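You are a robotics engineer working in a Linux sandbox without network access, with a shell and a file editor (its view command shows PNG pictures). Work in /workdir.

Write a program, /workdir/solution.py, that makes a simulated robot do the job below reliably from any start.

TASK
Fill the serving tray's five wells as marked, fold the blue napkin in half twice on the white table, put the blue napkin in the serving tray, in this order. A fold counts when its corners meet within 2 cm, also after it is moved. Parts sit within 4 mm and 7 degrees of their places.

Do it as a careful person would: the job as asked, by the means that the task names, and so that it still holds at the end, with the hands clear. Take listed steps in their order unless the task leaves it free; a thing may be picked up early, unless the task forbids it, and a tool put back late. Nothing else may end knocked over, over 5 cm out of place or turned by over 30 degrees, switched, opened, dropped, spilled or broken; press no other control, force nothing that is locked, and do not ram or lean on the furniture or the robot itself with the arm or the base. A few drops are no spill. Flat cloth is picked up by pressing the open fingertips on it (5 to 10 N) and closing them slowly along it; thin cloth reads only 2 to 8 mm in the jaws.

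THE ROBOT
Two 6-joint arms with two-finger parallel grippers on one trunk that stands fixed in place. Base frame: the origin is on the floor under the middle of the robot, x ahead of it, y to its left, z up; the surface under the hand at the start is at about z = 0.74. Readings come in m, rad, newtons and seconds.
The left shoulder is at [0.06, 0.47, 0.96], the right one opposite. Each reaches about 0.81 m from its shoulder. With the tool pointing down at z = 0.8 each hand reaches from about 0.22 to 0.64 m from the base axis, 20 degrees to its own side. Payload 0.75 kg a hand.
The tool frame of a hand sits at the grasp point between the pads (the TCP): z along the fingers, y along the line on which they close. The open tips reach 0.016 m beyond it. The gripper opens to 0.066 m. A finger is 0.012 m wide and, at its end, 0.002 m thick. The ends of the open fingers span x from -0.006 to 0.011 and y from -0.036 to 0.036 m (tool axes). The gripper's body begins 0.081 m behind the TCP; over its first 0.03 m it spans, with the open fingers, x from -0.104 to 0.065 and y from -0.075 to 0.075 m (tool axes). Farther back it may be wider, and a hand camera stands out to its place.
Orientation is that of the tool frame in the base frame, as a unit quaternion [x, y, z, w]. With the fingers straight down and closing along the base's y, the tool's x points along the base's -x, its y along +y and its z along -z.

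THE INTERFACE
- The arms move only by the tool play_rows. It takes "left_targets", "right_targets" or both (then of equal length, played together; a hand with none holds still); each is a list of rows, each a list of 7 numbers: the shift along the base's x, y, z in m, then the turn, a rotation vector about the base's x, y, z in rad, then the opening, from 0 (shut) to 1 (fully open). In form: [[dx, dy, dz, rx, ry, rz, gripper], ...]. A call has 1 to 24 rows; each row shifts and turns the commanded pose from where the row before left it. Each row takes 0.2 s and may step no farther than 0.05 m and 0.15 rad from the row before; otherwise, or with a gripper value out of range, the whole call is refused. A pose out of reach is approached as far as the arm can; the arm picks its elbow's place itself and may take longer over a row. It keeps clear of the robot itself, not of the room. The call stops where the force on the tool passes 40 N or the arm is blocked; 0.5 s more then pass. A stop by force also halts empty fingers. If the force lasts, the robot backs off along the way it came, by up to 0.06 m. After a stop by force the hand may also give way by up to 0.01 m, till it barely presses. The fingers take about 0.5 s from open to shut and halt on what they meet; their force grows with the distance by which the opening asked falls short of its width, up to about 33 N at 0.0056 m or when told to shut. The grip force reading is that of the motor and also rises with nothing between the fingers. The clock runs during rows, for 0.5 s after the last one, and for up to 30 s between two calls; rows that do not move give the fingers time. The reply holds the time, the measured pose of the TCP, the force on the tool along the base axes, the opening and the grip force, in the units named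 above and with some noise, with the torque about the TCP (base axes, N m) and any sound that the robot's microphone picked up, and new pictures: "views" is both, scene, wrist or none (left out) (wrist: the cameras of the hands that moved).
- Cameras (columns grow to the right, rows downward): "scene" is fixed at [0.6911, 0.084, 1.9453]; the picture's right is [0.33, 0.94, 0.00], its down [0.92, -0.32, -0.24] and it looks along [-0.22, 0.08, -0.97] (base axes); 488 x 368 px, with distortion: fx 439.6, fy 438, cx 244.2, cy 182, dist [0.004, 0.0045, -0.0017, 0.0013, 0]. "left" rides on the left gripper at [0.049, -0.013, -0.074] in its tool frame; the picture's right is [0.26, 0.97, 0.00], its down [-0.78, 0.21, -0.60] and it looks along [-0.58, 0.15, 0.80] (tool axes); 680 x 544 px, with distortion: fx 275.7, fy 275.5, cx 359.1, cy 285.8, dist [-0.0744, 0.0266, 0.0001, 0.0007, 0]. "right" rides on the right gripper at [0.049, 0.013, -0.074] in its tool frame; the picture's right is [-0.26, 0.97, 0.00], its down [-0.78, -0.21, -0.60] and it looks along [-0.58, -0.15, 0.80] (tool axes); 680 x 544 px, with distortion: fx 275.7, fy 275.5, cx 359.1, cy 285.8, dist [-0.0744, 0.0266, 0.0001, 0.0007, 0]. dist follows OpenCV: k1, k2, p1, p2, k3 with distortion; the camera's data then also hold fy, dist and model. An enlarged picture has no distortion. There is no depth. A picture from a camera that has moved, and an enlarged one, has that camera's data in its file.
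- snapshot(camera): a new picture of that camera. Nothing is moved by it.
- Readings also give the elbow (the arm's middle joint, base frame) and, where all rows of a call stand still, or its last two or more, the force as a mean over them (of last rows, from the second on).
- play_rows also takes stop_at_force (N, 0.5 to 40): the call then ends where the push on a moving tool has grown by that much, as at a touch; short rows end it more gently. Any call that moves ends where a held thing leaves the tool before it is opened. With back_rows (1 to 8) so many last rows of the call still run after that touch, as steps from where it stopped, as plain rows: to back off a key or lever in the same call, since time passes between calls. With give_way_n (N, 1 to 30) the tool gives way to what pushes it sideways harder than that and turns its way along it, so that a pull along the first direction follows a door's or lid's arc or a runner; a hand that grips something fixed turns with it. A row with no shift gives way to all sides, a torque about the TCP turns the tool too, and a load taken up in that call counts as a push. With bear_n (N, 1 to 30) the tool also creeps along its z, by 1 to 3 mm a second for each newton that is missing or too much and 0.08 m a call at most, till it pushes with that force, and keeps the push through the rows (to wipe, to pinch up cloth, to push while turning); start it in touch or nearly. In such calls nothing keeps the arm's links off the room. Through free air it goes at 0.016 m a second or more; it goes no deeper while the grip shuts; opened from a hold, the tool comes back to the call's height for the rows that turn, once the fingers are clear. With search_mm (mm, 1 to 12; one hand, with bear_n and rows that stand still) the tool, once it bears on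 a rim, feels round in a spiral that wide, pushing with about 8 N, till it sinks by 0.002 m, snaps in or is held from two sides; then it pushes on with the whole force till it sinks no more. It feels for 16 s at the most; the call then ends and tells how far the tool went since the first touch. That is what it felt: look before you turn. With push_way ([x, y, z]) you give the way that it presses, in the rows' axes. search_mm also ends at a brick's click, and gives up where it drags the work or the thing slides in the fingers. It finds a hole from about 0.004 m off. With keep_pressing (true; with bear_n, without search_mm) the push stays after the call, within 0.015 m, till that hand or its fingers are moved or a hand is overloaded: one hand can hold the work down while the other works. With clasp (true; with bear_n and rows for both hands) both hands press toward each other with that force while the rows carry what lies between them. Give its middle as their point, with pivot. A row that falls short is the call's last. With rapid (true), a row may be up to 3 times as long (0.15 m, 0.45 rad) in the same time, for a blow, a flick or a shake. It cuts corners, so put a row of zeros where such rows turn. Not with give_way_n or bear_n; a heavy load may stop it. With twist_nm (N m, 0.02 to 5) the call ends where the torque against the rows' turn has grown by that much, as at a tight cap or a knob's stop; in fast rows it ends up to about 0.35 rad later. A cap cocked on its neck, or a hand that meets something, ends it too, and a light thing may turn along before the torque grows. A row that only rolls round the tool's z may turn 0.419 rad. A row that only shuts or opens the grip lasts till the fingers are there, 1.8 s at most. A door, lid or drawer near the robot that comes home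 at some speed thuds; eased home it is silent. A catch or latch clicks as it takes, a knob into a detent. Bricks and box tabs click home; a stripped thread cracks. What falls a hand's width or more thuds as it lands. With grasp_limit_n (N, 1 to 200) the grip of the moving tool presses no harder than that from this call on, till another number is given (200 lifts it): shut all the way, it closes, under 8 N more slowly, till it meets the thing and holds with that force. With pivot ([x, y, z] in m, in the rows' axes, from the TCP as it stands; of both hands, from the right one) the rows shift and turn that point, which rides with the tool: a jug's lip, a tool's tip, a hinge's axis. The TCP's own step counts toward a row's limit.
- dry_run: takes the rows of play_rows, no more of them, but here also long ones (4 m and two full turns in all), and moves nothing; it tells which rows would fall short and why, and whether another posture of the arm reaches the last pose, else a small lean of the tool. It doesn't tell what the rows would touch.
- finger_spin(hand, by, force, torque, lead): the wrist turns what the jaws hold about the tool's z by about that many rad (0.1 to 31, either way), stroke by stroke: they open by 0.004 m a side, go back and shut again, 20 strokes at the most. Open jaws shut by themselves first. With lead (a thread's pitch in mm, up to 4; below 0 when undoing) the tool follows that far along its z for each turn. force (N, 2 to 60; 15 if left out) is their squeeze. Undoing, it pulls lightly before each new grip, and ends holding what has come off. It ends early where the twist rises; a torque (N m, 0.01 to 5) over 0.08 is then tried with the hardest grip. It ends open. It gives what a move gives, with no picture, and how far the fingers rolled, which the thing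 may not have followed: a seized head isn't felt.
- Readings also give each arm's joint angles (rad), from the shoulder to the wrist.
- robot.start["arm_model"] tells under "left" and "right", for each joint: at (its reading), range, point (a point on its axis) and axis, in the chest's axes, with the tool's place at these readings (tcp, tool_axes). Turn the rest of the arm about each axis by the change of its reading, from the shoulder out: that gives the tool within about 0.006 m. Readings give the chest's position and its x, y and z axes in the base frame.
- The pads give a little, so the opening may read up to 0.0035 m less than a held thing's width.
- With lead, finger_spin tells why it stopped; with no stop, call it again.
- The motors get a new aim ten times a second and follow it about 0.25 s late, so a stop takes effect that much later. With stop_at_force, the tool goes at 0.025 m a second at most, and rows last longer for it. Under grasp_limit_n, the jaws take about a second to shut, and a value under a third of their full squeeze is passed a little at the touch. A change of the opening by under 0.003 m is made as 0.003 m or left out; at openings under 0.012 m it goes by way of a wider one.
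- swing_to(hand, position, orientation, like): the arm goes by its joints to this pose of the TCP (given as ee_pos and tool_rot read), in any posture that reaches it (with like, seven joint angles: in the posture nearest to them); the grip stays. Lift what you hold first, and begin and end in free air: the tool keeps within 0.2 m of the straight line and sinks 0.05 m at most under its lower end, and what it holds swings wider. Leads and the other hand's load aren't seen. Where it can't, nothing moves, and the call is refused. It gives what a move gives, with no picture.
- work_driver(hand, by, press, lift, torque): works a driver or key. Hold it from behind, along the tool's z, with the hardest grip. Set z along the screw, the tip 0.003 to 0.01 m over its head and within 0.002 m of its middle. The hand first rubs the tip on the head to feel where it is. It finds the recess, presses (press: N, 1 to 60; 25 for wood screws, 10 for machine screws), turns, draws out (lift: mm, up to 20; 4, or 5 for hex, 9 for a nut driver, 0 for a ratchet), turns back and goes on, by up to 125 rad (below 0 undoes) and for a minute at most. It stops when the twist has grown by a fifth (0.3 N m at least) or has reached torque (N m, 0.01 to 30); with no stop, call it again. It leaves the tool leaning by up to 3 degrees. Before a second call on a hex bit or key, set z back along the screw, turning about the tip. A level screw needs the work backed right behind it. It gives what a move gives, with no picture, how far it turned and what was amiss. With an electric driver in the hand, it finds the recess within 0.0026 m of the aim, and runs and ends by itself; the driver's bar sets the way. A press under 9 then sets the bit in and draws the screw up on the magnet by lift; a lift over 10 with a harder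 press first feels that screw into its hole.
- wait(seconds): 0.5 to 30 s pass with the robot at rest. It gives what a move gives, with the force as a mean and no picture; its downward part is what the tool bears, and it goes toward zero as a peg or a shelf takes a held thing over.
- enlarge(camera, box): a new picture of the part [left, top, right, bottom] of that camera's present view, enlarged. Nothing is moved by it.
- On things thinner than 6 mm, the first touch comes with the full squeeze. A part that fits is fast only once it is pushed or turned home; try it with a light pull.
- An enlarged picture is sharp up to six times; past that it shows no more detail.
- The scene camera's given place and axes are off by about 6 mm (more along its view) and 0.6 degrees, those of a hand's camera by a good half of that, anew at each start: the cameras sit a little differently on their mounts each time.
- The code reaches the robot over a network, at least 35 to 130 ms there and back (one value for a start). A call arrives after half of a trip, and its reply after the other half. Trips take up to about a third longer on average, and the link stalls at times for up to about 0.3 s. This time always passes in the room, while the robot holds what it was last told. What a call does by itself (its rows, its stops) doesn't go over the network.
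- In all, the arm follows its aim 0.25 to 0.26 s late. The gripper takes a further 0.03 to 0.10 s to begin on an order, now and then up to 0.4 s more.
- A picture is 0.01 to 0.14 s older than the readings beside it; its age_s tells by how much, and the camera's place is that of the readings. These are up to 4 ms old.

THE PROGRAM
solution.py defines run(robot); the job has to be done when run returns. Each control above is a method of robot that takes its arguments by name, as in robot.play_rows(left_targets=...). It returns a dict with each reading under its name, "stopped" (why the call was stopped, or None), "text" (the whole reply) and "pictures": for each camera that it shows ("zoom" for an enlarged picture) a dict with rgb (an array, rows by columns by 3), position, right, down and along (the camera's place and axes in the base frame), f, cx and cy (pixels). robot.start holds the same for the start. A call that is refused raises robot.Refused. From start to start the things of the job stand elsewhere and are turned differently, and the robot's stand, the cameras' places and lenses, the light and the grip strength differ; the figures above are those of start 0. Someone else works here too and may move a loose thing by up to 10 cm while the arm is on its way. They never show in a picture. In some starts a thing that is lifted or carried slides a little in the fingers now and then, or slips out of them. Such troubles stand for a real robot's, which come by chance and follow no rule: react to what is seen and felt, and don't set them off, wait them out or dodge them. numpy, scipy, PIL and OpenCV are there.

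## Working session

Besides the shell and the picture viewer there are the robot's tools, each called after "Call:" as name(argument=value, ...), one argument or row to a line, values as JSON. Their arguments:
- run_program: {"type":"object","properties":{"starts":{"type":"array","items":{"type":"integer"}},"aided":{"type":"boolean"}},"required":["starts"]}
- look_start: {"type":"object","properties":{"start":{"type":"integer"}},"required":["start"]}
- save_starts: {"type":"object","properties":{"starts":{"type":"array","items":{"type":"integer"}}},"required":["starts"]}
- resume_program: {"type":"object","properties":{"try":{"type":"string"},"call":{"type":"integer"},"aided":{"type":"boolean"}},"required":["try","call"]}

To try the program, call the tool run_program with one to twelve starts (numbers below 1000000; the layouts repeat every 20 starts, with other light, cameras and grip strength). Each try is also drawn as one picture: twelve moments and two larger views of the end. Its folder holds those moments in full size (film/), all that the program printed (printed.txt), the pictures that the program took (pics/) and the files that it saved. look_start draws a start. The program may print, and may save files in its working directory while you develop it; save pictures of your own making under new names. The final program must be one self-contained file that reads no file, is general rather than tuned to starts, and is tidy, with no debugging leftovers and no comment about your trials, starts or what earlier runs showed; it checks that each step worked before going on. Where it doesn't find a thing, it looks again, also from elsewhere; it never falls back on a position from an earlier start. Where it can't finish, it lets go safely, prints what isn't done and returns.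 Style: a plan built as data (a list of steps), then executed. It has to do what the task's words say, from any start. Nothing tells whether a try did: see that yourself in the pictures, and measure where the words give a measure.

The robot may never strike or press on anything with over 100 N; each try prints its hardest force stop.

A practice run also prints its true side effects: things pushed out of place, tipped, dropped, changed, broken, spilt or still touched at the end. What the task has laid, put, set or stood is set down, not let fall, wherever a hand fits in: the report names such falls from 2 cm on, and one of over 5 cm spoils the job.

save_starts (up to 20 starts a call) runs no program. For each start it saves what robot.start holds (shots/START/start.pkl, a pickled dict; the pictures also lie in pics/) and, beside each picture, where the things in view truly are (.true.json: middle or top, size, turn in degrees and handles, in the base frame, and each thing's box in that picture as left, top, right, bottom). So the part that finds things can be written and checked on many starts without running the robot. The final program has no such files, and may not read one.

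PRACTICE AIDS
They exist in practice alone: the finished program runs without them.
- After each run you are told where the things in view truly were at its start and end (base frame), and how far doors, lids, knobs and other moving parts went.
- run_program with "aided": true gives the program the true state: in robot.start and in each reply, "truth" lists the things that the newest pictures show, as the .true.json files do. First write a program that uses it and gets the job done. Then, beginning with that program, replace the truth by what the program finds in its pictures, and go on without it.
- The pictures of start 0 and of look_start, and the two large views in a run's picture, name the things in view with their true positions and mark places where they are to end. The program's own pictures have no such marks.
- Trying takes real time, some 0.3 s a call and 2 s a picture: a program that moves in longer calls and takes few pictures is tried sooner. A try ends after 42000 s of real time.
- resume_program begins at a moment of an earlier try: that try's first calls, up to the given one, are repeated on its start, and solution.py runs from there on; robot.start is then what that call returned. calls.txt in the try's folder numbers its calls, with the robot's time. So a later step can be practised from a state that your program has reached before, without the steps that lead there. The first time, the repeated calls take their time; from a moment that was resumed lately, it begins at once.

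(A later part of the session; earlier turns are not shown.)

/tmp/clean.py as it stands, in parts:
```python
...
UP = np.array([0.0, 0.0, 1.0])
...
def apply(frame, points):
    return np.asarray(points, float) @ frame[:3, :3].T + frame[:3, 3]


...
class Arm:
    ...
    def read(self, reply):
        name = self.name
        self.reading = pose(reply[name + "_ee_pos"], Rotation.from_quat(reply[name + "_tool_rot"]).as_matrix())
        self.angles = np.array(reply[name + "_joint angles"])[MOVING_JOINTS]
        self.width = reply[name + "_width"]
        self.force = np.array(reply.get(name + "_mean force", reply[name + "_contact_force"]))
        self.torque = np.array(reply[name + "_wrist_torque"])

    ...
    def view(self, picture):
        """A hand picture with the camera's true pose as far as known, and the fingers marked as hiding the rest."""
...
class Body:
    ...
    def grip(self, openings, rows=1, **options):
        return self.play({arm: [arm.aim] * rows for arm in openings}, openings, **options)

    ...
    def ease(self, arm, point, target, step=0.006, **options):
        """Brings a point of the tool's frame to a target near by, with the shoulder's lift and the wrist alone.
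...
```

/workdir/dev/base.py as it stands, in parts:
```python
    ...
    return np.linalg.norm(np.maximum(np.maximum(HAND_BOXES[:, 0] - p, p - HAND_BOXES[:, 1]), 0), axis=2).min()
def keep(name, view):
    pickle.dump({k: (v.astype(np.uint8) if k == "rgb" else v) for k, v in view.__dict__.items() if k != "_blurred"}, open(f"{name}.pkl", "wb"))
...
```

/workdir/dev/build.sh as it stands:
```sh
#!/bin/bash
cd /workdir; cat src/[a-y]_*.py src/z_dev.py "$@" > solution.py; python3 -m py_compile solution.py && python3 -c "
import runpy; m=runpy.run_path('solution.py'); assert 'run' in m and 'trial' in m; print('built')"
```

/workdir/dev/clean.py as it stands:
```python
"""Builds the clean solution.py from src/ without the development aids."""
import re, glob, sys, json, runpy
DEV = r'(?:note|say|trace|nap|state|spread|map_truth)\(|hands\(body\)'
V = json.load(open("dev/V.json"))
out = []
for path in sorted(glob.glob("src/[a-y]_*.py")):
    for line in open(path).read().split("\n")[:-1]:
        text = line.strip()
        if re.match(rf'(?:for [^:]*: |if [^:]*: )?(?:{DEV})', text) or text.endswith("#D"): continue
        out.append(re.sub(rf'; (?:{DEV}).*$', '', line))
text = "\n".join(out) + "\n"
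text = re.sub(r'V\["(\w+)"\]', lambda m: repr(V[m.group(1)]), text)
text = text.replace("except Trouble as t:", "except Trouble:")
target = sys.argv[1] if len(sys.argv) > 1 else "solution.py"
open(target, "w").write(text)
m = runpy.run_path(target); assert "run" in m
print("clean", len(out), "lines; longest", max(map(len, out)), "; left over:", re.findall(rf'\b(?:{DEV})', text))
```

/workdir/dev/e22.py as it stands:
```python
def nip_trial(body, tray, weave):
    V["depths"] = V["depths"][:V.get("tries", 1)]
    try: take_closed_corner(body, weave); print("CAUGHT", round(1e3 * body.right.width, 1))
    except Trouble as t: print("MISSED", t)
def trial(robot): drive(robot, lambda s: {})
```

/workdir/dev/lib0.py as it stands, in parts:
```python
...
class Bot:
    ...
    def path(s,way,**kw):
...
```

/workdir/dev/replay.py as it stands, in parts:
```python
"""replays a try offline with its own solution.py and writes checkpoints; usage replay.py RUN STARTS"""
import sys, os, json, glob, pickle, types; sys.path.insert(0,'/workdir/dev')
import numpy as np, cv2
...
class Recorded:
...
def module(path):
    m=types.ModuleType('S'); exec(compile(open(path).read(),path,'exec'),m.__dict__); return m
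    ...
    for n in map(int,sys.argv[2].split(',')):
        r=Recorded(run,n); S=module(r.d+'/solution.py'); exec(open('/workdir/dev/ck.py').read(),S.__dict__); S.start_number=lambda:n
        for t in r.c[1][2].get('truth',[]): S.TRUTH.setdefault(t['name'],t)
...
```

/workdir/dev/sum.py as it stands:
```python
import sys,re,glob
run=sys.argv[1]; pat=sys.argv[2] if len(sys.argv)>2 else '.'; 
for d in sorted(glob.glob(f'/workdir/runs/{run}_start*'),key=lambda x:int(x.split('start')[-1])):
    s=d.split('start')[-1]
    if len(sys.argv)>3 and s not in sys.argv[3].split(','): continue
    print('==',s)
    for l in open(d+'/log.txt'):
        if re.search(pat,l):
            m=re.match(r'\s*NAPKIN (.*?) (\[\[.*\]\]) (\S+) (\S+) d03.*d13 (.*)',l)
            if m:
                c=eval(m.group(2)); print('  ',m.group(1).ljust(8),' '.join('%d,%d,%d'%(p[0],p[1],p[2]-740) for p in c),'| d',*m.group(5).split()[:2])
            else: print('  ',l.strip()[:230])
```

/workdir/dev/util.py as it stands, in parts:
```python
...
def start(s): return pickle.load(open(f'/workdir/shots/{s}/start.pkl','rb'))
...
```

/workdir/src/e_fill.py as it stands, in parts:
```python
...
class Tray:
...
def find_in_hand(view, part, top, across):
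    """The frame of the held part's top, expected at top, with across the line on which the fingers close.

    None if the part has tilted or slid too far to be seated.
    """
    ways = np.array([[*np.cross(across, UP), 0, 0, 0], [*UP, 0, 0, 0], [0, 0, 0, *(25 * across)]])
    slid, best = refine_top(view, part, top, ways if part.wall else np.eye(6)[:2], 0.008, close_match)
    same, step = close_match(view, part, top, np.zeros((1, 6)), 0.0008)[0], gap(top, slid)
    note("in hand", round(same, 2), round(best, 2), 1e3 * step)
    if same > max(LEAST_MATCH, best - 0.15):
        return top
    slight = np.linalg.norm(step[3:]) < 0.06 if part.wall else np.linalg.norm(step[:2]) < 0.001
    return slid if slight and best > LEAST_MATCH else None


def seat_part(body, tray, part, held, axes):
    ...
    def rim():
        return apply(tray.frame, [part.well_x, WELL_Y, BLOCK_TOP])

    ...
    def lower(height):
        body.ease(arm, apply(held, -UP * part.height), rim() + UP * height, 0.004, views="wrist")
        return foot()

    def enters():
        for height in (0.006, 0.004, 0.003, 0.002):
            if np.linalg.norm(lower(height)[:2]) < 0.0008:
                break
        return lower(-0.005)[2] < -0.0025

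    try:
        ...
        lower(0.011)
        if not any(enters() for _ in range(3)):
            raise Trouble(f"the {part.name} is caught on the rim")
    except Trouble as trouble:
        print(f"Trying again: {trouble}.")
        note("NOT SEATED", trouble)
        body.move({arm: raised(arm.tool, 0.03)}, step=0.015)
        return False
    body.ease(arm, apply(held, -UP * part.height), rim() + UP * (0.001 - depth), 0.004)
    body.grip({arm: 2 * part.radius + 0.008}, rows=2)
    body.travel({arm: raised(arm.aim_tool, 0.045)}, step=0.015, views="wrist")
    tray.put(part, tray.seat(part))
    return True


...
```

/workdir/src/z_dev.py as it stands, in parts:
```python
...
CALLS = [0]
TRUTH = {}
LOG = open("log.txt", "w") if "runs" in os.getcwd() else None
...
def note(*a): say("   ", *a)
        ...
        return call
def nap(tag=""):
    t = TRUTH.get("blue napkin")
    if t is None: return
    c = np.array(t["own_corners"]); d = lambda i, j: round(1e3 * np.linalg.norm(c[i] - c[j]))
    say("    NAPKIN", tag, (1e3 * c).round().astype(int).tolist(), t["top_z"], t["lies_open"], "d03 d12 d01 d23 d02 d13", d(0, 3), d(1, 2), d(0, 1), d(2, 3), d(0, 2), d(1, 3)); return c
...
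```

```bash
cd /workdir && python3 - <<'E'
import re
p='src/e_fill.py'; s=open(p).read()
s=s.replace('''        return lower(-0.005)[2] < -0.0025
''','''        if lower(-0.005)[2] > -0.0025:
            return False
        body.ease(arm, apply(held, -UP * part.height), rim() + UP * (0.001 - depth), 0.004)
        reached = apply(arm.tool @ held, -UP * part.height) - rim(); note("reached", 1e3 * reached)
        return reached[2] < -0.0085 and np.linalg.norm(reached[:2]) < 0.003
''')
s=s.replace('''    body.ease(arm, apply(held, -UP * part.height), rim() + UP * (0.001 - depth), 0.004)
    body.grip({arm: 2 * part.radius + 0.008}, rows=2)''','''    body.grip({arm: 2 * part.radius + 0.008}, rows=2)''')
s=s.replace("np.linalg.norm(step[:2]) < 0.001\n","np.linalg.norm(step[:2]) < 0.003\n")
s=s.replace('''    ways = np.array([[*np.cross(across, UP)''','''    keep("hand", view, part, top, across)
    ways = np.array([[*np.cross(across, UP)''')
open(p,'w').write(s)
p='src/z_dev.py'; s=open(p).read()
s=s.replace('''def nap(tag=""):''','''def keep(kind, view, part, top, across=None, path="kept.pkl"):
    if LOG or path != "kept.pkl": pickle.dump(dict(kind=kind, call=CALLS[0], part=part.name, camera=view.camera.copy(), top=top, across=across, hidden=cv2.imencode(".png", view.hidden)[1], truth=next((t for n, t in TRUTH.items() if part.name in n and "label" not in n and "well" not in n and "tilt" in t), None)), open(path, "ab"))
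def nap(tag=""):''')
open(p,'w').write(s)
E
grep -n "note\|say\|nap" dev/clean.py | head; cat > dev/t45.py <<'E'
"""replays a run and keeps the in-hand looks"""
import sys; sys.path.insert(0,'/workdir/dev')
from replay import *
src=open('/workdir/src/z_dev.py').read(); keep=src[src.index('def keep('):src.index('def nap(')]
run=sys.argv[1]
for n in map(int,sys.argv[2].split(',')):
    r=Recorded(run,n); S=module(r.d+'/solution.py'); S.start_number=lambda:n; exec(keep,S.__dict__)
    if os.path.exists(r.d+'/kept.pkl'): os.remove(r.d+'/kept.pkl')
    old=S.find_in_hand
    def hook(view,part,top,across,old=old,S=S,r=r): S.keep('hand',view,part,top,across,r.d+'/kept.pkl'); return old(view,part,top,across)
    S.find_in_hand=hook
    def say(*a):
        if a and a[0]=='STEP' and 'fold' in a[1]: raise Over
    S.say=say; r.start['t']=0
    try: S.trial(r)
    except Over: pass
    print(n,r.i,r.worst,flush=True)
E
sed -i 's/"nap"/"nap", "keep"/' dev/clean.py; grep -n "keep" dev/clean.py; dev/build.sh dev/e22.py; (nohup python3 dev/t45.py 039 40,41,43,46,49,50,58,59,44,47,54,57 > /tmp/t45.log 2>&1 &); sleep 45; cat /tmp/t45.log
```

```text
3:DEV = r'(?:note|say|trace|nap|state|spread|map_truth)\(|hands\(body\)'
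built
Trying again: the butter pot or the tray has moved.
Trying again: the dip pot or the tray has moved.
Trying again: the dip pot or the tray has moved.
Trying again: the salt shaker or the tray has moved.
40 154 0
```

```bash
cd /workdir && sed -i 's/|map_truth)/|map_truth|keep)/' dev/clean.py
```

```text
(no output)
```

Call:
run_program(
  starts=[60,61,62,63,64,65,67,68,70,71,74,77],
  aided=true,
)

```text
start 60: the program ran to its end; ended at 430 s after 209 calls; force stops 0; side effects: none; picture: runs/043_start60/film.png
truly, at the start (base frame, m): serving tray middle [0.568, 0.34, 0.756], turned 86.0 degrees; juice glass middle [0.585, 0.424, 0.786], turned 86.0 degrees; green dip pot middle [0.676, 0.372, 0.769], turned 86.0 degrees; yellow butter pot middle [0.668, 0.272, 0.767], turned 86.0 degrees; white salt shaker middle [0.571, 0.245, 0.773], turned 86.0 degrees; black pepper shaker middle [0.578, 0.329, 0.773], turned 86.0 degrees; blue napkin middle [0.445, -0.02, 0.74], its own corners [[0.261, 0.169, 0.741], [0.259, -0.194, 0.741], [0.62, -0.203, 0.741], [0.622, 0.161, 0.741]], 100% lying open; white table top [0.52, 0.13, 0.74], turned -90.0 degrees; serving tray top [0.61, 0.337, 0.746], turned 86.0 degrees
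truly, at the end (base frame, m): serving tray middle [0.568, 0.34, 0.756], turned 86.0 degrees; juice glass middle [0.431, 0.239, 0.798], turned 65.0 degrees; green dip pot middle [0.437, 0.307, 0.781], turned 114.0 degrees; yellow butter pot middle [0.442, 0.371, 0.779], turned 80.0 degrees; white salt shaker middle [0.447, 0.423, 0.785], turned 108.0 degrees; black pepper shaker middle [0.45, 0.47, 0.785], turned 111.0 degrees; blue napkin middle [0.614, 0.328, 0.75], its own corners [[0.698, 0.237, 0.748], [0.699, 0.238, 0.747], [0.697, 0.238, 0.748], [0.686, 0.237, 0.749]], 26% lying open; white table top [0.52, 0.13, 0.74], turned -90.0 degrees; serving tray top [0.61, 0.337, 0.746], turned 86.0 degrees; yellow screw cap middle [0.28, -0.493, 0.757], turned 0.0 degrees; blue screw cap middle [0.28, -0.558, 0.757], turned 0.0 degrees; red screw cap middle [0.28, -0.428, 0.757], turned 0.0 degrees; white dripper middle [0.355, -0.501, 0.76], turned 0.0 degrees; green screw cap middle [0.28, -0.623, 0.757], turned 0.0 degrees; white dripper middle [0.355, -0.549, 0.76], turned 0.0 degrees; white dripper middle [0.355, -0.453, 0.76], turned 0.0 degrees
Trying again: the butter pot or the tray has moved.
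Trying again: the butter pot or the tray has moved.
Trying again: an arm was stopped on its way (stopped in row 5 (left hand): the held thing left the tool; the commanded pose is now the measured one).

start 61: the program ran to its end; ended at 263 s after 132 calls; force stops 0; side effects: none; picture: runs/043_start61/film.png
truly, at the start (base frame, m): serving tray middle [0.503, 0.396, 0.756], turned -98.0 degrees; juice glass middle [0.481, 0.313, 0.786], turned -98.0 degrees; green dip pot middle [0.393, 0.371, 0.769], turned -98.0 degrees; yellow butter pot middle [0.407, 0.47, 0.767], turned -98.0 degrees; white salt shaker middle [0.506, 0.492, 0.773], turned -98.0 degrees; black pepper shaker middle [0.494, 0.407, 0.773], turned -98.0 degrees; blue napkin middle [0.485, -0.081, 0.74], its own corners [[0.329, 0.131, 0.741], [0.28, -0.227, 0.741], [0.633, -0.286, 0.741], [0.685, 0.074, 0.741]], 100% lying open; white table top [0.52, 0.13, 0.74], turned -90.0 degrees; serving tray top [0.462, 0.402, 0.746], turned -98.0 degrees
truly, at the end (base frame, m): serving tray middle [0.503, 0.396, 0.756], turned -98.0 degrees; juice glass middle [0.647, 0.49, 0.798], turned -88.0 degrees; green dip pot middle [0.637, 0.422, 0.781], turned -123.0 degrees; yellow butter pot middle [0.627, 0.358, 0.779], turned -111.0 degrees; white salt shaker middle [0.621, 0.306, 0.785], turned -109.0 degrees; black pepper shaker middle [0.613, 0.26, 0.785], turned -120.0 degrees; blue napkin middle [0.446, -0.023, 0.744], its own corners [[0.549, -0.113, 0.741], [0.549, -0.064, 0.741], [0.54, -0.083, 0.741], [0.537, -0.106, 0.741]], 28% lying open; white table top [0.52, 0.13, 0.74], turned -90.0 degrees; serving tray top [0.462, 0.402, 0.746], turned -98.0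 degrees; yellow screw cap middle [0.28, -0.493, 0.757], turned 0.0 degrees; blue screw cap middle [0.28, -0.558, 0.757], turned 0.0 degrees; red screw cap middle [0.28, -0.428, 0.757], turned 0.0 degrees; white dripper middle [0.355, -0.501, 0.76], turned 0.0 degrees; white dripper middle [0.355, -0.453, 0.76], turned 0.0 degrees; white dripper middle [0.355, -0.549, 0.76], turned 0.0 degrees; green screw cap middle [0.28, -0.623, 0.757], turned 0.0 degrees

start 62: the program ran to its end; ended at 403 s after 217 calls; force stops 0; side effects: none; picture: runs/043_start62/film.png
truly, at the start (base frame, m): serving tray middle [0.565, 0.343, 0.756], turned -88.0 degrees; juice glass middle [0.557, 0.258, 0.786], turned -88.0 degrees; green dip pot middle [0.461, 0.3, 0.769], turned -88.0 degrees; yellow butter pot middle [0.458, 0.4, 0.767], turned -88.0 degrees; white salt shaker middle [0.552, 0.438, 0.773], turned -88.0 degrees; black pepper shaker middle [0.554, 0.353, 0.773], turned -88.0 degrees; blue napkin middle [0.442, -0.074, 0.74], its own corners [[0.27, 0.125, 0.741], [0.247, -0.237, 0.741], [0.606, -0.266, 0.741], [0.628, 0.096, 0.741]], 100% lying open; white table top [0.52, 0.13, 0.74], turned -90.0 degrees; serving tray top [0.523, 0.342, 0.746], turned -88.0 degrees
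truly, at the end (base frame, m): serving tray middle [0.565, 0.343, 0.756], turned -88.0 degrees; juice glass middle [0.689, 0.46, 0.798], turned -78.0 degrees; green dip pot middle [0.691, 0.389, 0.781], turned -44.0 degrees; yellow butter pot middle [0.692, 0.328, 0.779], turned -157.0 degrees; white salt shaker middle [0.695, 0.273, 0.785], turned -90.0 degrees; black pepper shaker middle [0.696, 0.228, 0.785], turned -90.0 degrees; blue napkin middle [0.518, 0.339, 0.75], its own corners [[0.614, 0.255, 0.747], [0.607, 0.261, 0.747], [0.606, 0.261, 0.748], [0.599, 0.249, 0.748]], 26% lying open; white table top [0.52, 0.13, 0.74], turned -90.0 degrees; serving tray top [0.523, 0.342, 0.746], turned -88.0 degrees; yellow screw cap middle [0.28, -0.493, 0.757], turned 0.0 degrees; blue screw cap middle [0.28, -0.558, 0.757], turned 0.0 degrees; red screw cap middle [0.28, -0.428, 0.757], turned 0.0 degrees; white dripper middle [0.355, -0.501, 0.76], turned 0.0 degrees; white dripper middle [0.355, -0.549, 0.76], turned 0.0 degrees; white dripper middle [0.355, -0.453, 0.76], turned 0.0 degrees; green screw cap middle [0.28, -0.623, 0.757], turned 0.0 degrees
Trying again: the salt shaker is caught on the rim.

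start 63: the program ran to its end; ended at 461 s after 234 calls; force stops 0; side effects: none; picture: runs/043_start63/film.png
truly, at the start (base frame, m): serving tray middle [0.558, 0.372, 0.756], turned -77.0 degrees; juice glass middle [0.567, 0.287, 0.786], turned -77.0 degrees; green dip pot middle [0.464, 0.31, 0.769], turned -77.0 degrees; yellow butter pot middle [0.442, 0.408, 0.767], turned -77.0 degrees; white salt shaker middle [0.527, 0.463, 0.773], turned -77.0 degrees; black pepper shaker middle [0.546, 0.38, 0.773], turned -77.0 degrees; blue napkin middle [0.495, -0.02, 0.74], its own corners [[0.311, 0.169, 0.741], [0.309, -0.194, 0.741], [0.67, -0.203, 0.741], [0.672, 0.161, 0.741]], 100% lying open; white table top [0.57, 0.13, 0.74], turned -90.0 degrees; serving tray top [0.517, 0.363, 0.746], turned -77.0 degrees
truly, at the end (base frame, m): serving tray middle [0.558, 0.372, 0.756], turned -77.0 degrees; juice glass middle [0.659, 0.51, 0.798], turned -37.0 degrees; green dip pot middle [0.673, 0.441, 0.781], turned 59.0 degrees; yellow butter pot middle [0.686, 0.381, 0.779], turned -70.0 degrees; white salt shaker middle [0.698, 0.329, 0.785], turned -7.0 degrees; black pepper shaker middle [0.556, 0.472, 0.76], turned -62.0 degrees; blue napkin middle [0.515, 0.355, 0.75], its own corners [[0.617, 0.284, 0.748], [0.618, 0.288, 0.747], [0.617, 0.288, 0.748], [0.607, 0.281, 0.748]], 26% lying open; white table top [0.57, 0.13, 0.74], turned -90.0 degrees; serving tray top [0.517, 0.363, 0.746], turned -77.0 degrees; yellow screw cap middle [0.33, -0.493, 0.757], turned 0.0 degrees; red screw cap middle [0.33, -0.428, 0.757], turned 0.0 degrees; blue screw cap middle [0.33, -0.558, 0.757], turned 0.0 degrees; white dripper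 middle [0.405, -0.501, 0.76], turned 0.0 degrees; white dripper middle [0.405, -0.453, 0.76], turned 0.0 degrees; green screw cap middle [0.33, -0.623, 0.757], turned 0.0 degrees; white dripper middle [0.405, -0.549, 0.76], turned 0.0 degrees
Trying again: the butter pot or the tray has moved.
Trying again: the salt shaker is caught on the rim.
Trying again: an arm was stopped on its way (stopped in row 6 (left hand): the held thing left the tool; the commanded pose is now the measured one).

start 64: the program ran to its end; ended at 329 s after 181 calls; force stops 0; side effects: none; picture: runs/043_start64/film.png
truly, at the start (base frame, m): serving tray middle [0.465, 0.354, 0.756], turned -94.0 degrees; juice glass middle [0.45, 0.27, 0.786], turned -94.0 degrees; green dip pot middle [0.358, 0.321, 0.769], turned -94.0 degrees; yellow butter pot middle [0.364, 0.421, 0.767], turned -94.0 degrees; white salt shaker middle [0.461, 0.45, 0.773], turned -94.0 degrees; black pepper shaker middle [0.456, 0.365, 0.773], turned -94.0 degrees; blue napkin middle [0.477, -0.009, 0.74], its own corners [[0.269, 0.152, 0.741], [0.318, -0.206, 0.741], [0.675, -0.165, 0.741], [0.626, 0.194, 0.741]], 100% lying open; white table top [0.57, 0.13, 0.74], turned -90.0 degrees; serving tray top [0.424, 0.357, 0.746], turned -94.0 degrees
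truly, at the end (base frame, m): serving tray middle [0.465, 0.354, 0.756], turned -94.0 degrees; juice glass middle [0.599, 0.457, 0.798], turned -68.0 degrees; green dip pot middle [0.595, 0.389, 0.781], turned -94.0 degrees; yellow butter pot middle [0.591, 0.326, 0.779], turned -91.0 degrees; white salt shaker middle [0.589, 0.273, 0.785], turned -90.0 degrees; black pepper shaker middle [0.585, 0.226, 0.785], turned -116.0 degrees; blue napkin middle [0.415, 0.351, 0.75], its own corners [[0.502, 0.268, 0.748], [0.487, 0.251, 0.747], [0.487, 0.25, 0.748], [0.489, 0.265, 0.749]], 27% lying open; white table top [0.57, 0.13, 0.74], turned -90.0 degrees; serving tray top [0.424, 0.357, 0.746], turned -94.0 degrees; yellow screw cap middle [0.33, -0.493, 0.757], turned 0.0 degrees; blue screw cap middle [0.33, -0.558, 0.757], turned 0.0 degrees; red screw cap middle [0.33, -0.428, 0.757], turned 0.0 degrees; green screw cap middle [0.33, -0.623, 0.757], turned 0.0 degrees; white dripper middle [0.405, -0.501, 0.76], turned 0.0 degrees; white dripper middle [0.405, -0.549, 0.76], turned 0.0 degrees; dripper stand middle [0.405, -0.525, 0.748], turned -90.0 degrees

start 65: the program ran to its end; ended at 304 s after 159 calls; force stops 0; side effects: none; picture: runs/043_start65/film.png
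truly, at the start (base frame, m): serving tray middle [0.476, 0.392, 0.756], turned 81.0 degrees; juice glass middle [0.499, 0.475, 0.786], turned 81.0 degrees; green dip pot middle [0.586, 0.416, 0.769], turned 81.0 degrees; yellow butter pot middle [0.57, 0.317, 0.767], turned 81.0 degrees; white salt shaker middle [0.471, 0.297, 0.773], turned 81.0 degrees; black pepper shaker middle [0.484, 0.381, 0.773], turned 81.0 degrees; blue napkin middle [0.479, -0.053, 0.74], its own corners [[0.296, 0.136, 0.741], [0.293, -0.227, 0.741], [0.653, -0.236, 0.741], [0.656, 0.127, 0.741]], 100% lying open; white table top [0.57, 0.13, 0.74], turned -90.0 degrees; serving tray top [0.517, 0.386, 0.746], turned 81.0 degrees
truly, at the end (base frame, m): serving tray middle [0.476, 0.392, 0.756], turned 81.0 degrees; juice glass middle [0.333, 0.302, 0.798], turned 46.0 degrees; green dip pot middle [0.342, 0.37, 0.781], turned 43.0 degrees; yellow butter pot middle [0.351, 0.432, 0.779], turned 92.0 degrees; white salt shaker middle [0.361, 0.484, 0.785], turned 106.0 degrees; black pepper shaker middle [0.366, 0.531, 0.785], turned 76.0 degrees; blue napkin middle [0.52, 0.373, 0.749], its own corners [[0.602, 0.279, 0.748], [0.598, 0.279, 0.747], [0.598, 0.277, 0.748], [0.589, 0.28, 0.749]], 27% lying open; white table top [0.57, 0.13, 0.74], turned -90.0 degrees; serving tray top [0.517, 0.386, 0.746], turned 81.0 degrees; yellow screw cap middle [0.33, -0.493, 0.757], turned 0.0 degrees; blue screw cap middle [0.33, -0.558, 0.757], turned 0.0 degrees; red screw cap middle [0.33, -0.428, 0.757], turned 0.0 degrees; green screw cap middle [0.33, -0.623, 0.757], turned 0.0 degrees; white dripper middle [0.405, -0.501, 0.76], turned 0.0 degrees; white dripper middle [0.405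, -0.549, 0.76], turned 0.0 degrees; dripper stand middle [0.405, -0.525, 0.748], turned -90.0 degrees
Trying again: the pepper shaker or the tray has moved.

start 67: the program ran to its end; ended at 293 s after 146 calls; force stops 0; side effects: none; picture: runs/043_start67/film.png
truly, at the start (base frame, m): serving tray middle [0.461, 0.385, 0.756], turned 177.0 degrees; juice glass middle [0.377, 0.399, 0.786], turned 177.0 degrees; green dip pot middle [0.427, 0.492, 0.769], turned 177.0 degrees; yellow butter pot middle [0.526, 0.487, 0.767], turned 177.0 degrees; white salt shaker middle [0.557, 0.39, 0.773], turned 177.0 degrees; black pepper shaker middle [0.472, 0.394, 0.773], turned 177.0 degrees; blue napkin middle [0.481, -0.078, 0.74], its own corners [[0.306, 0.119, 0.741], [0.288, -0.244, 0.741], [0.647, -0.268, 0.741], [0.665, 0.094, 0.741]], 100% lying open; white table top [0.57, 0.13, 0.74], turned -90.0 degrees; serving tray top [0.463, 0.426, 0.746], turned 177.0 degrees
truly, at the end (base frame, m): serving tray middle [0.461, 0.385, 0.756], turned 177.0 degrees; juice glass middle [0.566, 0.252, 0.798], turned 178.0 degrees; green dip pot middle [0.498, 0.255, 0.781], turned 141.0 degrees; yellow butter pot middle [0.435, 0.257, 0.779], turned 154.0 degrees; white salt shaker middle [0.381, 0.261, 0.785], turned 152.0 degrees; black pepper shaker middle [0.335, 0.264, 0.785], turned 164.0 degrees; blue napkin middle [0.423, 0.42, 0.749], its own corners [[0.511, 0.332, 0.748], [0.499, 0.322, 0.747], [0.499, 0.323, 0.748], [0.499, 0.332, 0.749]], 26% lying open; white table top [0.57, 0.13, 0.74], turned -90.0 degrees; serving tray top [0.463, 0.426, 0.746], turned 177.0 degrees; yellow screw cap middle [0.33, -0.493, 0.757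], turned 0.0 degrees; red screw cap middle [0.33, -0.428, 0.757], turned 0.0 degrees; blue screw cap middle [0.33, -0.558, 0.757], turned 0.0 degrees; green screw cap middle [0.33, -0.623, 0.757], turned 0.0 degrees; white dripper middle [0.405, -0.501, 0.76], turned 0.0 degrees; white dripper middle [0.405, -0.453, 0.76], turned 0.0 degrees; white dripper middle [0.405, -0.549, 0.76], turned 0.0 degrees

start 68: the program ran to its end; ended at 334 s after 170 calls; force stops 0; side effects: none; picture: runs/043_start68/film.png
truly, at the start (base frame, m): serving tray middle [0.453, 0.354, 0.756], turned -94.0 degrees; juice glass middle [0.437, 0.27, 0.786], turned -94.0 degrees; green dip pot middle [0.346, 0.321, 0.769], turned -94.0 degrees; yellow butter pot middle [0.352, 0.421, 0.767], turned -94.0 degrees; white salt shaker middle [0.449, 0.45, 0.773], turned -94.0 degrees; black pepper shaker middle [0.444, 0.365, 0.773], turned -94.0 degrees; blue napkin middle [0.424, -0.084, 0.74], its own corners [[0.265, 0.126, 0.741], [0.219, -0.234, 0.741], [0.575, -0.287, 0.741], [0.621, 0.074, 0.741]], 100% lying open; white table top [0.52, 0.08, 0.74], turned -90.0 degrees; serving tray top [0.412, 0.357, 0.746], turned -94.0 degrees
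truly, at the end (base frame, m): serving tray middle [0.453, 0.354, 0.756], turned -94.0 degrees; juice glass middle [0.589, 0.458, 0.798], turned -69.0 degrees; green dip pot middle [0.584, 0.389, 0.781], turned -97.0 degrees; yellow butter pot middle [0.58, 0.326, 0.779], turned -94.0 degrees; white salt shaker middle [0.574, 0.273, 0.785], turned -106.0 degrees; black pepper shaker middle [0.571, 0.226, 0.785], turned -94.0 degrees; blue napkin middle [0.407, 0.35, 0.75], its own corners [[0.487, 0.256, 0.748], [0.483, 0.252, 0.747], [0.483, 0.254, 0.748], [0.472, 0.254, 0.749]], 26% lying open; white table top [0.52, 0.08, 0.74], turned -90.0 degrees; serving tray top [0.412, 0.357, 0.746], turned -94.0 degrees; yellow screw cap middle [0.28, -0.543, 0.757], turned 0.0 degrees; red screw cap middle [0.28, -0.478, 0.757], turned 0.0 degrees; blue screw cap middle [0.28, -0.608, 0.757], turned 0.0 degrees; white dripper middle [0.355, -0.503, 0.76], turned 0.0 degrees; white dripper middle [0.355, -0.551, 0.76], turned 0.0 degrees; white dripper middle [0.355, -0.599, 0.76], turned 0.0 degrees; dripper stand middle [0.355, -0.575, 0.748], turned -90.0 degrees
Trying again: the pepper shaker or the tray has moved.

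start 70: the program ran to its end; ended at 340 s after 183 calls; force stops 0; side effects: none; picture: runs/043_start70/film.png
truly, at the start (base frame, m): serving tray middle [0.608, 0.373, 0.756], turned -12.0 degrees; juice glass middle [0.69, 0.347, 0.786], turned -12.0 degrees; green dip pot middle [0.627, 0.263, 0.769], turned -12.0 degrees; yellow butter pot middle [0.529, 0.283, 0.767], turned -12.0 degrees; white salt shaker middle [0.513, 0.383, 0.773], turned -12.0 degrees; black pepper shaker middle [0.597, 0.366, 0.773], turned -12.0 degrees; blue napkin middle [0.506, -0.069, 0.74], its own corners [[0.336, 0.132, 0.741], [0.309, -0.229, 0.741], [0.667, -0.263, 0.741], [0.695, 0.099, 0.741]], 100% lying open; white table top [0.57, 0.13, 0.74], turned -90.0 degrees; serving tray top [0.6, 0.333, 0.746], turned -12.0 degrees
truly, at the end (base frame, m): serving tray middle [0.608, 0.373, 0.756], turned -11.0 degrees; juice glass middle [0.524, 0.522, 0.798], turned 4.0 degrees; green dip pot middle [0.59, 0.508, 0.781], turned 2.0 degrees; yellow butter pot middle [0.653, 0.494, 0.779], turned 94.0 degrees; white salt shaker middle [0.704, 0.483, 0.785], turned 29.0 degrees; black pepper shaker middle [0.752, 0.476, 0.785], turned -34.0 degrees; blue napkin middle [0.601, 0.325, 0.75], its own corners [[0.675, 0.231, 0.75], [0.684, 0.233, 0.747], [0.682, 0.231, 0.747], [0.669, 0.233, 0.749]], 26% lying open; white table top [0.57, 0.13, 0.74], turned -90.0 degrees; serving tray top [0.6, 0.333, 0.746], turned -11.0 degrees; yellow screw cap middle [0.33, -0.493, 0.757], turned 0.0 degrees; blue screw cap middle [0.33, -0.558, 0.757], turned 0.0 degrees; red screw cap middle [0.33, -0.428, 0.757], turned 0.0 degrees; green screw cap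 middle [0.33, -0.623, 0.757], turned 0.0 degrees; white dripper middle [0.405, -0.501, 0.76], turned 0.0 degrees; white dripper middle [0.405, -0.549, 0.76], turned 0.0 degrees; white dripper middle [0.405, -0.453, 0.76], turned 0.0 degrees
Trying again: the pepper shaker or the tray has moved.

start 71: the program ran to its end; ended at 299 s after 156 calls; force stops 0; side effects: none; picture: runs/043_start71/film.png
truly, at the start (base frame, m): serving tray middle [0.527, 0.384, 0.756], turned 85.0 degrees; juice glass middle [0.544, 0.468, 0.786], turned 85.0 degrees; green dip pot middle [0.635, 0.415, 0.769], turned 85.0 degrees; yellow butter pot middle [0.627, 0.316, 0.767], turned 85.0 degrees; white salt shaker middle [0.529, 0.289, 0.773], turned 85.0 degrees; black pepper shaker middle [0.536, 0.373, 0.773], turned 85.0 degrees; blue napkin middle [0.467, -0.003, 0.74], its own corners [[0.259, 0.158, 0.741], [0.308, -0.202, 0.741], [0.665, -0.159, 0.741], [0.616, 0.201, 0.741]], 100% lying open; white table top [0.52, 0.18, 0.74], turned -90.0 degrees; serving tray top [0.569, 0.381, 0.746], turned 85.0 degrees; red screw cap middle [0.28, -0.378, 0.757], turned 0.0 degrees
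truly, at the end (base frame, m): serving tray middle [0.527, 0.384, 0.756], turned 85.0 degrees; juice glass middle [0.392, 0.283, 0.798], turned 49.0 degrees; green dip pot middle [0.395, 0.352, 0.781], turned 61.0 degrees; yellow butter pot middle [0.402, 0.415, 0.779], turned 99.0 degrees; white salt shaker middle [0.405, 0.468, 0.785], turned 109.0 degrees; black pepper shaker middle [0.41, 0.515, 0.785], turned 123.0 degrees; blue napkin middle [0.571, 0.374, 0.75], its own corners [[0.658, 0.289, 0.749], [0.662, 0.291, 0.747], [0.66, 0.287, 0.747], [0.648, 0.29, 0.749]], 26% lying open; white table top [0.52, 0.18, 0.74], turned -90.0 degrees; serving tray top [0.569, 0.381, 0.746], turned 85.0 degrees; blue screw cap middle [0.28, -0.508, 0.757], turned 0.0 degrees; yellow screw cap middle [0.28, -0.443, 0.757], turned 0.0 degrees; green screw cap middle [0.28, -0.573, 0.757], turned 0.0 degrees; white dripper middle [0.355, -0.499, 0.76], turned 0.0 degrees; red screw cap middle [0.28, -0.378, 0.757], turned 0.0 degrees; white dripper middle [0.355, -0.451, 0.76], turned 0.0 degrees; white dripper middle [0.355, -0.547, 0.76], turned 0.0 degrees

start 74: the program ran to its end; ended at 397 s after 203 calls; force stops 0; side effects: none; picture: runs/043_start74/film.png
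truly, at the start (base frame, m): serving tray middle [0.528, 0.38, 0.756], turned -174.0 degrees; juice glass middle [0.442, 0.38, 0.786], turned -174.0 degrees; green dip pot middle [0.476, 0.48, 0.769], turned -174.0 degrees; yellow butter pot middle [0.576, 0.491, 0.767], turned -174.0 degrees; white salt shaker middle [0.621, 0.4, 0.773], turned -174.0 degrees; black pepper shaker middle [0.537, 0.391, 0.773], turned -174.0 degrees; blue napkin middle [0.434, -0.046, 0.74], its own corners [[0.232, 0.123, 0.741], [0.268, -0.239, 0.741], [0.627, -0.209, 0.741], [0.59, 0.152, 0.741]], 100% lying open; white table top [0.52, 0.13, 0.74], turned -90.0 degrees; serving tray top [0.523, 0.421, 0.746], turned -174.0 degrees
truly, at the end (base frame, m): serving tray middle [0.528, 0.38, 0.756], turned -174.0 degrees; juice glass middle [0.653, 0.265, 0.798], turned -172.0 degrees; green dip pot middle [0.585, 0.258, 0.781], turned 150.0 degrees; yellow butter pot middle [0.522, 0.251, 0.779], turned 163.0 degrees; white salt shaker middle [0.47, 0.244, 0.785], turned 74.0 degrees; black pepper shaker middle [0.421, 0.239, 0.785], turned 162.0 degrees; blue napkin middle [0.494, 0.409, 0.749], its own corners [[0.598, 0.34, 0.748], [0.595, 0.339, 0.747], [0.593, 0.339, 0.748], [0.589, 0.34, 0.749]], 26% lying open; white table top [0.52, 0.13, 0.74], turned -90.0 degrees; serving tray top [0.523, 0.421, 0.746], turned -174.0 degrees; yellow screw cap middle [0.28, -0.493, 0.757], turned 0.0 degrees; red screw cap middle [0.28, -0.428, 0.757], turned 0.0 degrees; blue screw cap middle [0.28, -0.558, 0.757], turned 0.0 degrees; white dripper middle [0.355, -0.501, 0.76], turned 0.0 degrees; white dripper middle [0.355, -0.453, 0.76], turned 0.0 degrees; white dripper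 middle [0.355, -0.549, 0.76], turned 0.0 degrees; dripper stand middle [0.355, -0.525, 0.748], turned -90.0 degrees
Trying again: the dip pot is caught on the rim.
Trying again: the salt shaker or the tray has moved.

start 77: the program ran to its end; ended at 363 s after 187 calls; force stops 0; side effects: none; picture: runs/043_start77/film.png
truly, at the start (base frame, m): serving tray middle [0.561, 0.351, 0.756], turned 78.0 degrees; juice glass middle [0.588, 0.432, 0.786], turned 78.0 degrees; green dip pot middle [0.672, 0.369, 0.769], turned 78.0 degrees; yellow butter pot middle [0.652, 0.271, 0.767], turned 78.0 degrees; white salt shaker middle [0.552, 0.256, 0.773], turned 78.0 degrees; black pepper shaker middle [0.569, 0.339, 0.773], turned 78.0 degrees; blue napkin middle [0.495, -0.02, 0.74], its own corners [[0.311, 0.169, 0.741], [0.309, -0.194, 0.741], [0.67, -0.203, 0.741], [0.672, 0.161, 0.741]], 100% lying open; white table top [0.57, 0.13, 0.74], turned -90.0 degrees; serving tray top [0.602, 0.343, 0.746], turned 78.0 degrees
truly, at the end (base frame, m): serving tray middle [0.561, 0.351, 0.756], turned 78.0 degrees; juice glass middle [0.413, 0.267, 0.798], turned 54.0 degrees; green dip pot middle [0.427, 0.335, 0.781], turned 113.0 degrees; yellow butter pot middle [0.439, 0.397, 0.779], turned 92.0 degrees; white salt shaker middle [0.449, 0.449, 0.785], turned 102.0 degrees; black pepper shaker middle [0.461, 0.494, 0.785], turned 93.0 degrees; blue napkin middle [0.597, 0.337, 0.75], its own corners [[0.663, 0.231, 0.748], [0.66, 0.232, 0.747], [0.658, 0.233, 0.748], [0.653, 0.234, 0.749]], 26% lying open; white table top [0.57, 0.13, 0.74], turned -90.0 degrees; serving tray top [0.601, 0.343, 0.746], turned 78.0 degrees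; yellow screw cap middle [0.33, -0.493, 0.757], turned 0.0 degrees; blue screw cap middle [0.33, -0.558, 0.757], turned 0.0 degrees; red screw cap middle [0.33, -0.428, 0.757], turned 0.0 degrees; green screw cap middle [0.33, -0.623, 0.757], turned 0.0 degrees; white dripper middle [0.405, -0.501, 0.76], turned 0.0 degrees; white dripper middle [0.405, -0.549, 0.76], turned 0.0 degrees; dripper stand middle [0.405, -0.525, 0.748], turned -90.0 degrees
Trying again: the dip pot or the tray has moved.
```

```bash
cd /workdir; cat /tmp/t45.log | grep -v Trying | tr '\n' ';'; python3 dev/sum.py 043 'SPREAD (fold1|left off|before carry|END)|closed left|closed right|TROUBLE|CRASH|FINAL|FOLD2' | cut -c1-150
```

```text
40 154 0;41 175 0;43 263 0;46 144 0;49 100 0;50 145 0;58 91 0;59 109 0;44 81 0;47 72 0;54 82 0;57 85 0;== 60
   closed left [-1.  -0.   1.1] [ 0.2  0.  -0.1] WIDTH 2.0
   closed right [0.5 2.  0.3] [-0.  -0.3  0.9] WIDTH 2.0
   SPREAD fold1 367 [[3, 365, 1], [1, 2, 1], [-1, -2, 1], [-10, 360, 2]] at [528, -317] top 0.762 0.52
   closed right [-1.6 16.   2.2] [ 1.4 -1.4  1.3] WIDTH 2.3
   SPREAD left off 17 [[4, -11, 1], [0, 2, 1], [0, -2, 1], [-7, -13, 2]] at [551, -45] top 0.765 0.26
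   FOLD2 misses closed, open [[13, -20], [9, 8]]
   SPREAD before carry 17 [[-2, 12, 1], [-1, -2, 1], [1, 2, 1], [10, 11, 2]] at [551, -45] top 0.765 0.26
   closed left [-1.5  4.   3.2] [ 0.6  0.4 -0.3] WIDTH 10.9
   SPREAD END 13 [[0, 1, 8], [-1, 0, 7], [1, 0, 8], [12, 2, 9]] at [702, 249] top 0.768 0.26
   FINAL seated 5 margins [34, 20] [57, 27] sides [182, 182]
== 61
   closed left [ 1.4 -4.   3.1] [-0.6 -0.6 -0.5] WIDTH 2.2
   closed right [-1.  -0.   2.6] [-0.2 -0.1  0. ] WIDTH 2.7
   SPREAD fold1 385 [[-8, 376, 1], [6, 9, 1], [-6, -9, 1], [-11, 359, 2]] at [508, -292] top 0.765 0.52
   closed right [-0.7 12.9  5. ] [ 1.4 -1.4  1. ] WIDTH 3.5
   SPREAD left off 50 [[4, -40, 1], [5, 10, 1], [-5, -10, 1], [-8, -33, 1]] at [542, -73] top 0.762 0.28
   FOLD2 misses closed, open [[11, -44], [12, -36]]
   TROUBLE the corners of the second fold do not meet
== 62
   closed left [-0.9  0.2  2.2] [ 0.2 -0.  -0.1] WIDTH 2.4
   closed right [1.8 2.8 1.8] [ 0.1 -0.7  0.7] WIDTH 4.4
   SPREAD fold1 370 [[1, 368, 1], [0, 3, 1], [0, -3, 1], [-11, 362, 2]] at [529, -308] top 0.761 0.51
   closed right [-0.1 15.6  3.8] [ 1.8 -1.4  1.4] WIDTH 2.0
   SPREAD left off 26 [[5, -20, 1], [0, 3, 1], [0, -3, 2], [-6, -23, 1]] at [555, -67] top 0.77 0.26
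   FOLD2 misses closed, open [[11, -31], [10, -18]]
   SPREAD before carry 26 [[-3, 20, 1], [0, -3, 1], [0, 3, 2], [9, 22, 1]] at [555, -67] top 0.77 0.26
   closed left [7.7 4.2 3.2] [-0.1 -0.   0.5] WIDTH 8.8
   SPREAD END 16 [[-7, 7, 7], [-1, 0, 7], [1, 0, 8], [8, 12, 8]] at [606, 261] top 0.774 0.26
   FINAL seated 5 margins [51, 19] [47, 28] sides [183, 184]
== 63
   TROUBLE the pepper shaker is not in its well
   closed left [ 0.5 -0.6  2.8] [-0.2 -0.2 -0.1] WIDTH 1.9
   closed right [1.3 3.3 3.2] [ 0.1 -0.2 -0.1] WIDTH 1.5
   SPREAD fold1 369 [[3, 367, 1], [0, 2, 1], [0, -2, 2], [-12, 363, 2]] at [516, -338] top 0.76 0.51
   closed right [-1.2 14.3  5. ] [ 1.4 -0.8  1.3] WIDTH 2.8
   SPREAD left off 23 [[3, -17, 1], [-1, 1, 1], [1, -1, 2], [-9, -20, 1]] at [542, -72] top 0.765 0.26
   FOLD2 misses closed, open [[15, -25], [11, 1]]
   SPREAD before carry 23 [[0, 17, 1], [1, -1, 1], [-1, 1, 2], [13, 18, 1]] at [542, -72] top 0.765 0.26
   closed left [2.2 1.2 3.1] [-0.4 -0.3 -0.1] WIDTH 10.2
   SPREAD END 13 [[1, 4, 8], [0, 0, 7], [0, 0, 8], [12, 5, 8]] at [608, 269] top 0.769 0.26
   FINAL seated 4 margins [57, 18] [42, 29] sides [181, 182]
   TROUBLE a part has left its well
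== 64
   closed left [0.8 1.8 2.5] [-0.3 -0.  -0. ] WIDTH 2.1
   closed right [ 0.7 -3.8  2.9] [-0.3 -0.1 -0.5] WIDTH 4.0
   SPREAD fold1 371 [[3, 369, 1], [0, 3, 1], [0, -3, 1], [-9, 363, 2]] at [511, -308] top 0.76 0.52
   closed right [ 0.4 14.8  4.8] [ 1.9 -1.3  0.8] WIDTH 2.1
   SPREAD left off 11 [[-1, -1, 3], [0, 3, 1], [0, -3, 1], [-9, -3, 3]] at [537, -73] top 0.766 0.27
   FOLD2 misses closed, open [[6, -3], [7, 4]]
   SPREAD before carry 11 [[1, 1, 3], [0, -2, 1], [0, 2, 1], [10, 2, 3]] at [537, -73] top 0.766 0.27
   closed left [5.5 0.6 5.5] [-0.7 -0.5 -0.8] WIDTH 8.6
   SPREAD END 24 [[-15, -18, 8], [0, -1, 7], [0, 1, 8], [-2, -15, 9]] at [474, 248] top 0.772 0.27
   FINAL seated 5 margins [56, 10] [36, 30] sides [189, 187]
== 65
   closed left [0.1 1.5 3.1] [ 0.3 -0.   0.4] WIDTH 1.8
   closed right [-0.2 -0.9  2.8] [-0.2 -0.  -0.3] WIDTH 4.8
   SPREAD fold1 371 [[5, 369, 1], [0, 3, 1], [0, -3, 2], [-14, 364, 2]] at [551, -282] top 0.757 0.51
   closed right [-2.6 15.3  2.3] [ 1.8 -1.1  1.4] WIDTH 1.8
   SPREAD left off 14 [[8, -6, 1], [-1, 2, 1], [1, -2, 2], [-6, -10, 2]] at [563, -67] top 0.767 0.27
   FOLD2 misses closed, open [[20, -26], [14, 13]]
   SPREAD before carry 14 [[-6, 8, 1], [0, -2, 1], [0, 2, 2], [8, 8, 2]] at [563, -67] top 0.767 0.27
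   closed left [2.5 0.6 4.2] [ 0.1 -0.3 -0.4] WIDTH 11.1
   SPREAD END 13 [[-4, -1, 8], [0, -1, 7], [0, 1, 8], [9, -1, 9]] at [620, 275] top 0.77 0.27
   FINAL seated 5 margins [27, 15] [56, 24] sides [186, 187]
== 67
   closed left [-0.6 -0.   3.2] [ 0.1  0.1 -0.1] WIDTH 1.8
   closed right [2.8 3.2 3.2] [ 0.3 -0.3  0. ] WIDTH 2.3
   SPREAD fold1 371 [[6, 369, 1], [0, 2, 1], [0, -2, 2], [-11, 367, 2]] at [533, -306] top 0.759 0.52
   closed right [-2.2 16.6  4.2] [ 1.5 -1.3  1.2] WIDTH 2.3
   SPREAD left off 13 [[3, 0, 2], [0, 1, 1], [0, -1, 1], [-9, -3, 3]] at [561, -71] top 0.765 0.27
   FOLD2 misses closed, open [[12, -4], [13, 6]]
   SPREAD before carry 13 [[-3, 1, 2], [0, -1, 1], [0, 1, 1], [10, 2, 3]] at [561, -71] top 0.765 0.27
   closed left [2.5 1.4 3.7] [-0.  -0.3  0.1] WIDTH 9.7
   SPREAD END 16 [[-12, -10, 8], [0, 1, 7], [0, -1, 8], [0, -10, 9]] at [504, 314] top 0.772 0.26
   FINAL seated 5 margins [88, 33] [5, 10] sides [188, 186]
== 68
   closed left [1.  1.6 1. ] [ 0.2  0.1 -0.1] WIDTH 2.0
   closed right [-1.6  1.7  0.2] [-0.   0.1  0. ] WIDTH 1.7
   SPREAD fold1 367 [[4, 365, 1], [1, 2, 1], [-1, -2, 1], [-8, 360, 2]] at [526, -256] top 0.759 0.51
   closed right [-2.9 14.9  2.1] [ 1.6 -1.2  1. ] WIDTH 1.7
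   SPREAD left off 16 [[2, -9, 2], [0, 2, 1], [0, -2, 1], [-8, -13, 2]] at [545, -24] top 0.769 0.27
   FOLD2 misses closed, open [[15, -24], [8, 12]]
   SPREAD before carry 16 [[0, 9, 2], [0, -2, 1], [0, 2, 1], [11, 10, 2]] at [545, -24] top 0.769 0.27
   closed left [-0.4  2.6  2.8] [0.1 0.1 0.1] WIDTH 10.4
   SPREAD END 15 [[-4, -3, 8], [0, 1, 7], [0, -1, 8], [11, 0, 9]] at [486, 277] top 0.769 0.26
   FINAL seated 5 margins [54, 18] [40, 27] sides [183, 186]
== 70
   closed left [-1.  -1.6  3.4] [-0.2  0.   0.1] WIDTH 2.3
   closed right [-1.2  3.4  1.2] [ 0.  -0.3 -0.1] WIDTH 2.3
   SPREAD fold1 373 [[-1, 369, 1], [0, 4, 1], [0, -4, 1], [-7, 362, 2]] at [522, -282] top 0.763 0.53
   closed right [-0.1 12.8  2.4] [ 1.2 -1.3  1. ] WIDTH 2.7
   SPREAD left off 18 [[-4, -12, 3], [0, 3, 1], [0, -3, 1], [-10, -12, 2]] at [541, -50] top 0.768 0.26
   FOLD2 misses closed, open [[9, -15], [9, 8]]
   SPREAD before carry 18 [[6, 11, 3], [0, -3, 1], [0, 3, 1], [12, 10, 2]] at [541, -50] top 0.768 0.26
   closed left [2.8 0.8 4.6] [-0.2 -0.4  0. ] WIDTH 10.3
   SPREAD END 15 [[8, 2, 10], [-1, -1, 7], [1, 1, 7], [14, 1, 9]] at [686, 245] top 0.77 0.26
   FINAL seated 5 margins [46, 2] [41, 23] sides [188, 186]
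== 71
   closed left [ 1.4 -2.   2.1] [-0.6 -0.1 -0.5] WIDTH 2.3
   closed right [ 0.5 -3.1  2. ] [0.  0.1 0.3] WIDTH 2.3
   SPREAD fold1 371 [[2, 369, 1], [1, 3, 1], [-1, -3, 1], [-8, 364, 2]] at [529, -291] top 0.762 0.52
   closed right [-1.4 14.1  3.8] [ 1.2 -0.7  1.5] WIDTH 2.0
   SPREAD left off 17 [[-1, -9, 3], [-1, 3, 1], [1, -3, 1], [-11, -11, 2]] at [560, -56] top 0.768 0.27
   FOLD2 misses closed, open [[15, -19], [11, 11]]
   SPREAD before carry 17 [[3, 8, 3], [0, -3, 1], [0, 3, 1], [13, 9, 2]] at [560, -56] top 0.768 0.27
   closed left [3.6 1.8 3.7] [-0.4 -0.3 -0.4] WIDTH 10.6
   SPREAD END 14 [[3, 0, 9], [-1, -2, 7], [1, 2, 7], [13, -1, 9]] at [665, 285] top 0.771 0.26
   FINAL seated 5 margins [30, 15] [47, 18] sides [185, 191]
== 74
   closed left [-1.3  0.9  2.6] [0.5 0.1 0.1] WIDTH 2.9
   closed right [1.2 3.  3.7] [ 0.2 -0.3 -0.2] WIDTH 4.6
   SPREAD fold1 371 [[4, 369, 1], [1, 2, 1], [-1, -2, 1], [-12, 364, 2]] at [504, -327] top 0.759 0.51
   closed right [-2.4 14.2  4.9] [ 1.9 -1.1  1.1] WIDTH 4.4
   SPREAD left off 17 [[6, -12, 1], [0, 3, 1], [0, -3, 1], [-5, -13, 2]] at [524, -79] top 0.76 0.26
   FOLD2 misses closed, open [[15, -14], [15, 4]]
   SPREAD before carry 17 [[-4, 13, 1], [-1, -2, 1], [1, 2, 1], [8, 12, 2]] at [524, -79] top 0.76 0.26
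   closed left [3.1 0.5 3.7] [-0.1 -0.4 -0.4] WIDTH 11.0
   SPREAD END 9 [[-4, 0, 8], [-1, 0, 7], [1, 0, 8], [5, -2, 9]] at [576, 322] top 0.77 0.26
   FINAL seated 5 margins [77, 28] [14, 6] sides [184, 185]
== 77
   closed left [0.2 3.1 2.2] [0.4 0.4 0.4] WIDTH 1.8
   closed right [-1.   1.6  2.1] [-0.   0.1  0.1] WIDTH 1.8
   SPREAD fold1 370 [[4, 368, 1], [1, 2, 1], [-1, -2, 1], [-17, 363, 2]] at [539, -318] top 0.759 0.51
   closed right [-2.5 13.6  4.4] [ 1.4 -0.7  1.3] WIDTH 3.0
   SPREAD left off 19 [[6, -14, 1], [1, 2, 1], [-1, -2, 1], [-5, -15, 1]] at [557, -71] top 0.761 0.26
   FOLD2 misses closed, open [[15, -17], [14, -1]]
   SPREAD before carry 19 [[-4, 15, 1], [-1, -2, 1], [1, 2, 1], [7, 14, 1]] at [557, -71] top 0.761 0.26
   closed left [3.2 1.9 2.2] [-0.  -0.1 -0.1] WIDTH 10.8
   SPREAD END 11 [[-4, 0, 8], [-1, 0, 7], [1, 0, 8], [6, 0, 9]] at [678, 226] top 0.771 0.26
   FINAL seated 4 margins [41, 28] [54, 17] sides [183, 186]
   TROUBLE a part has left its well
```

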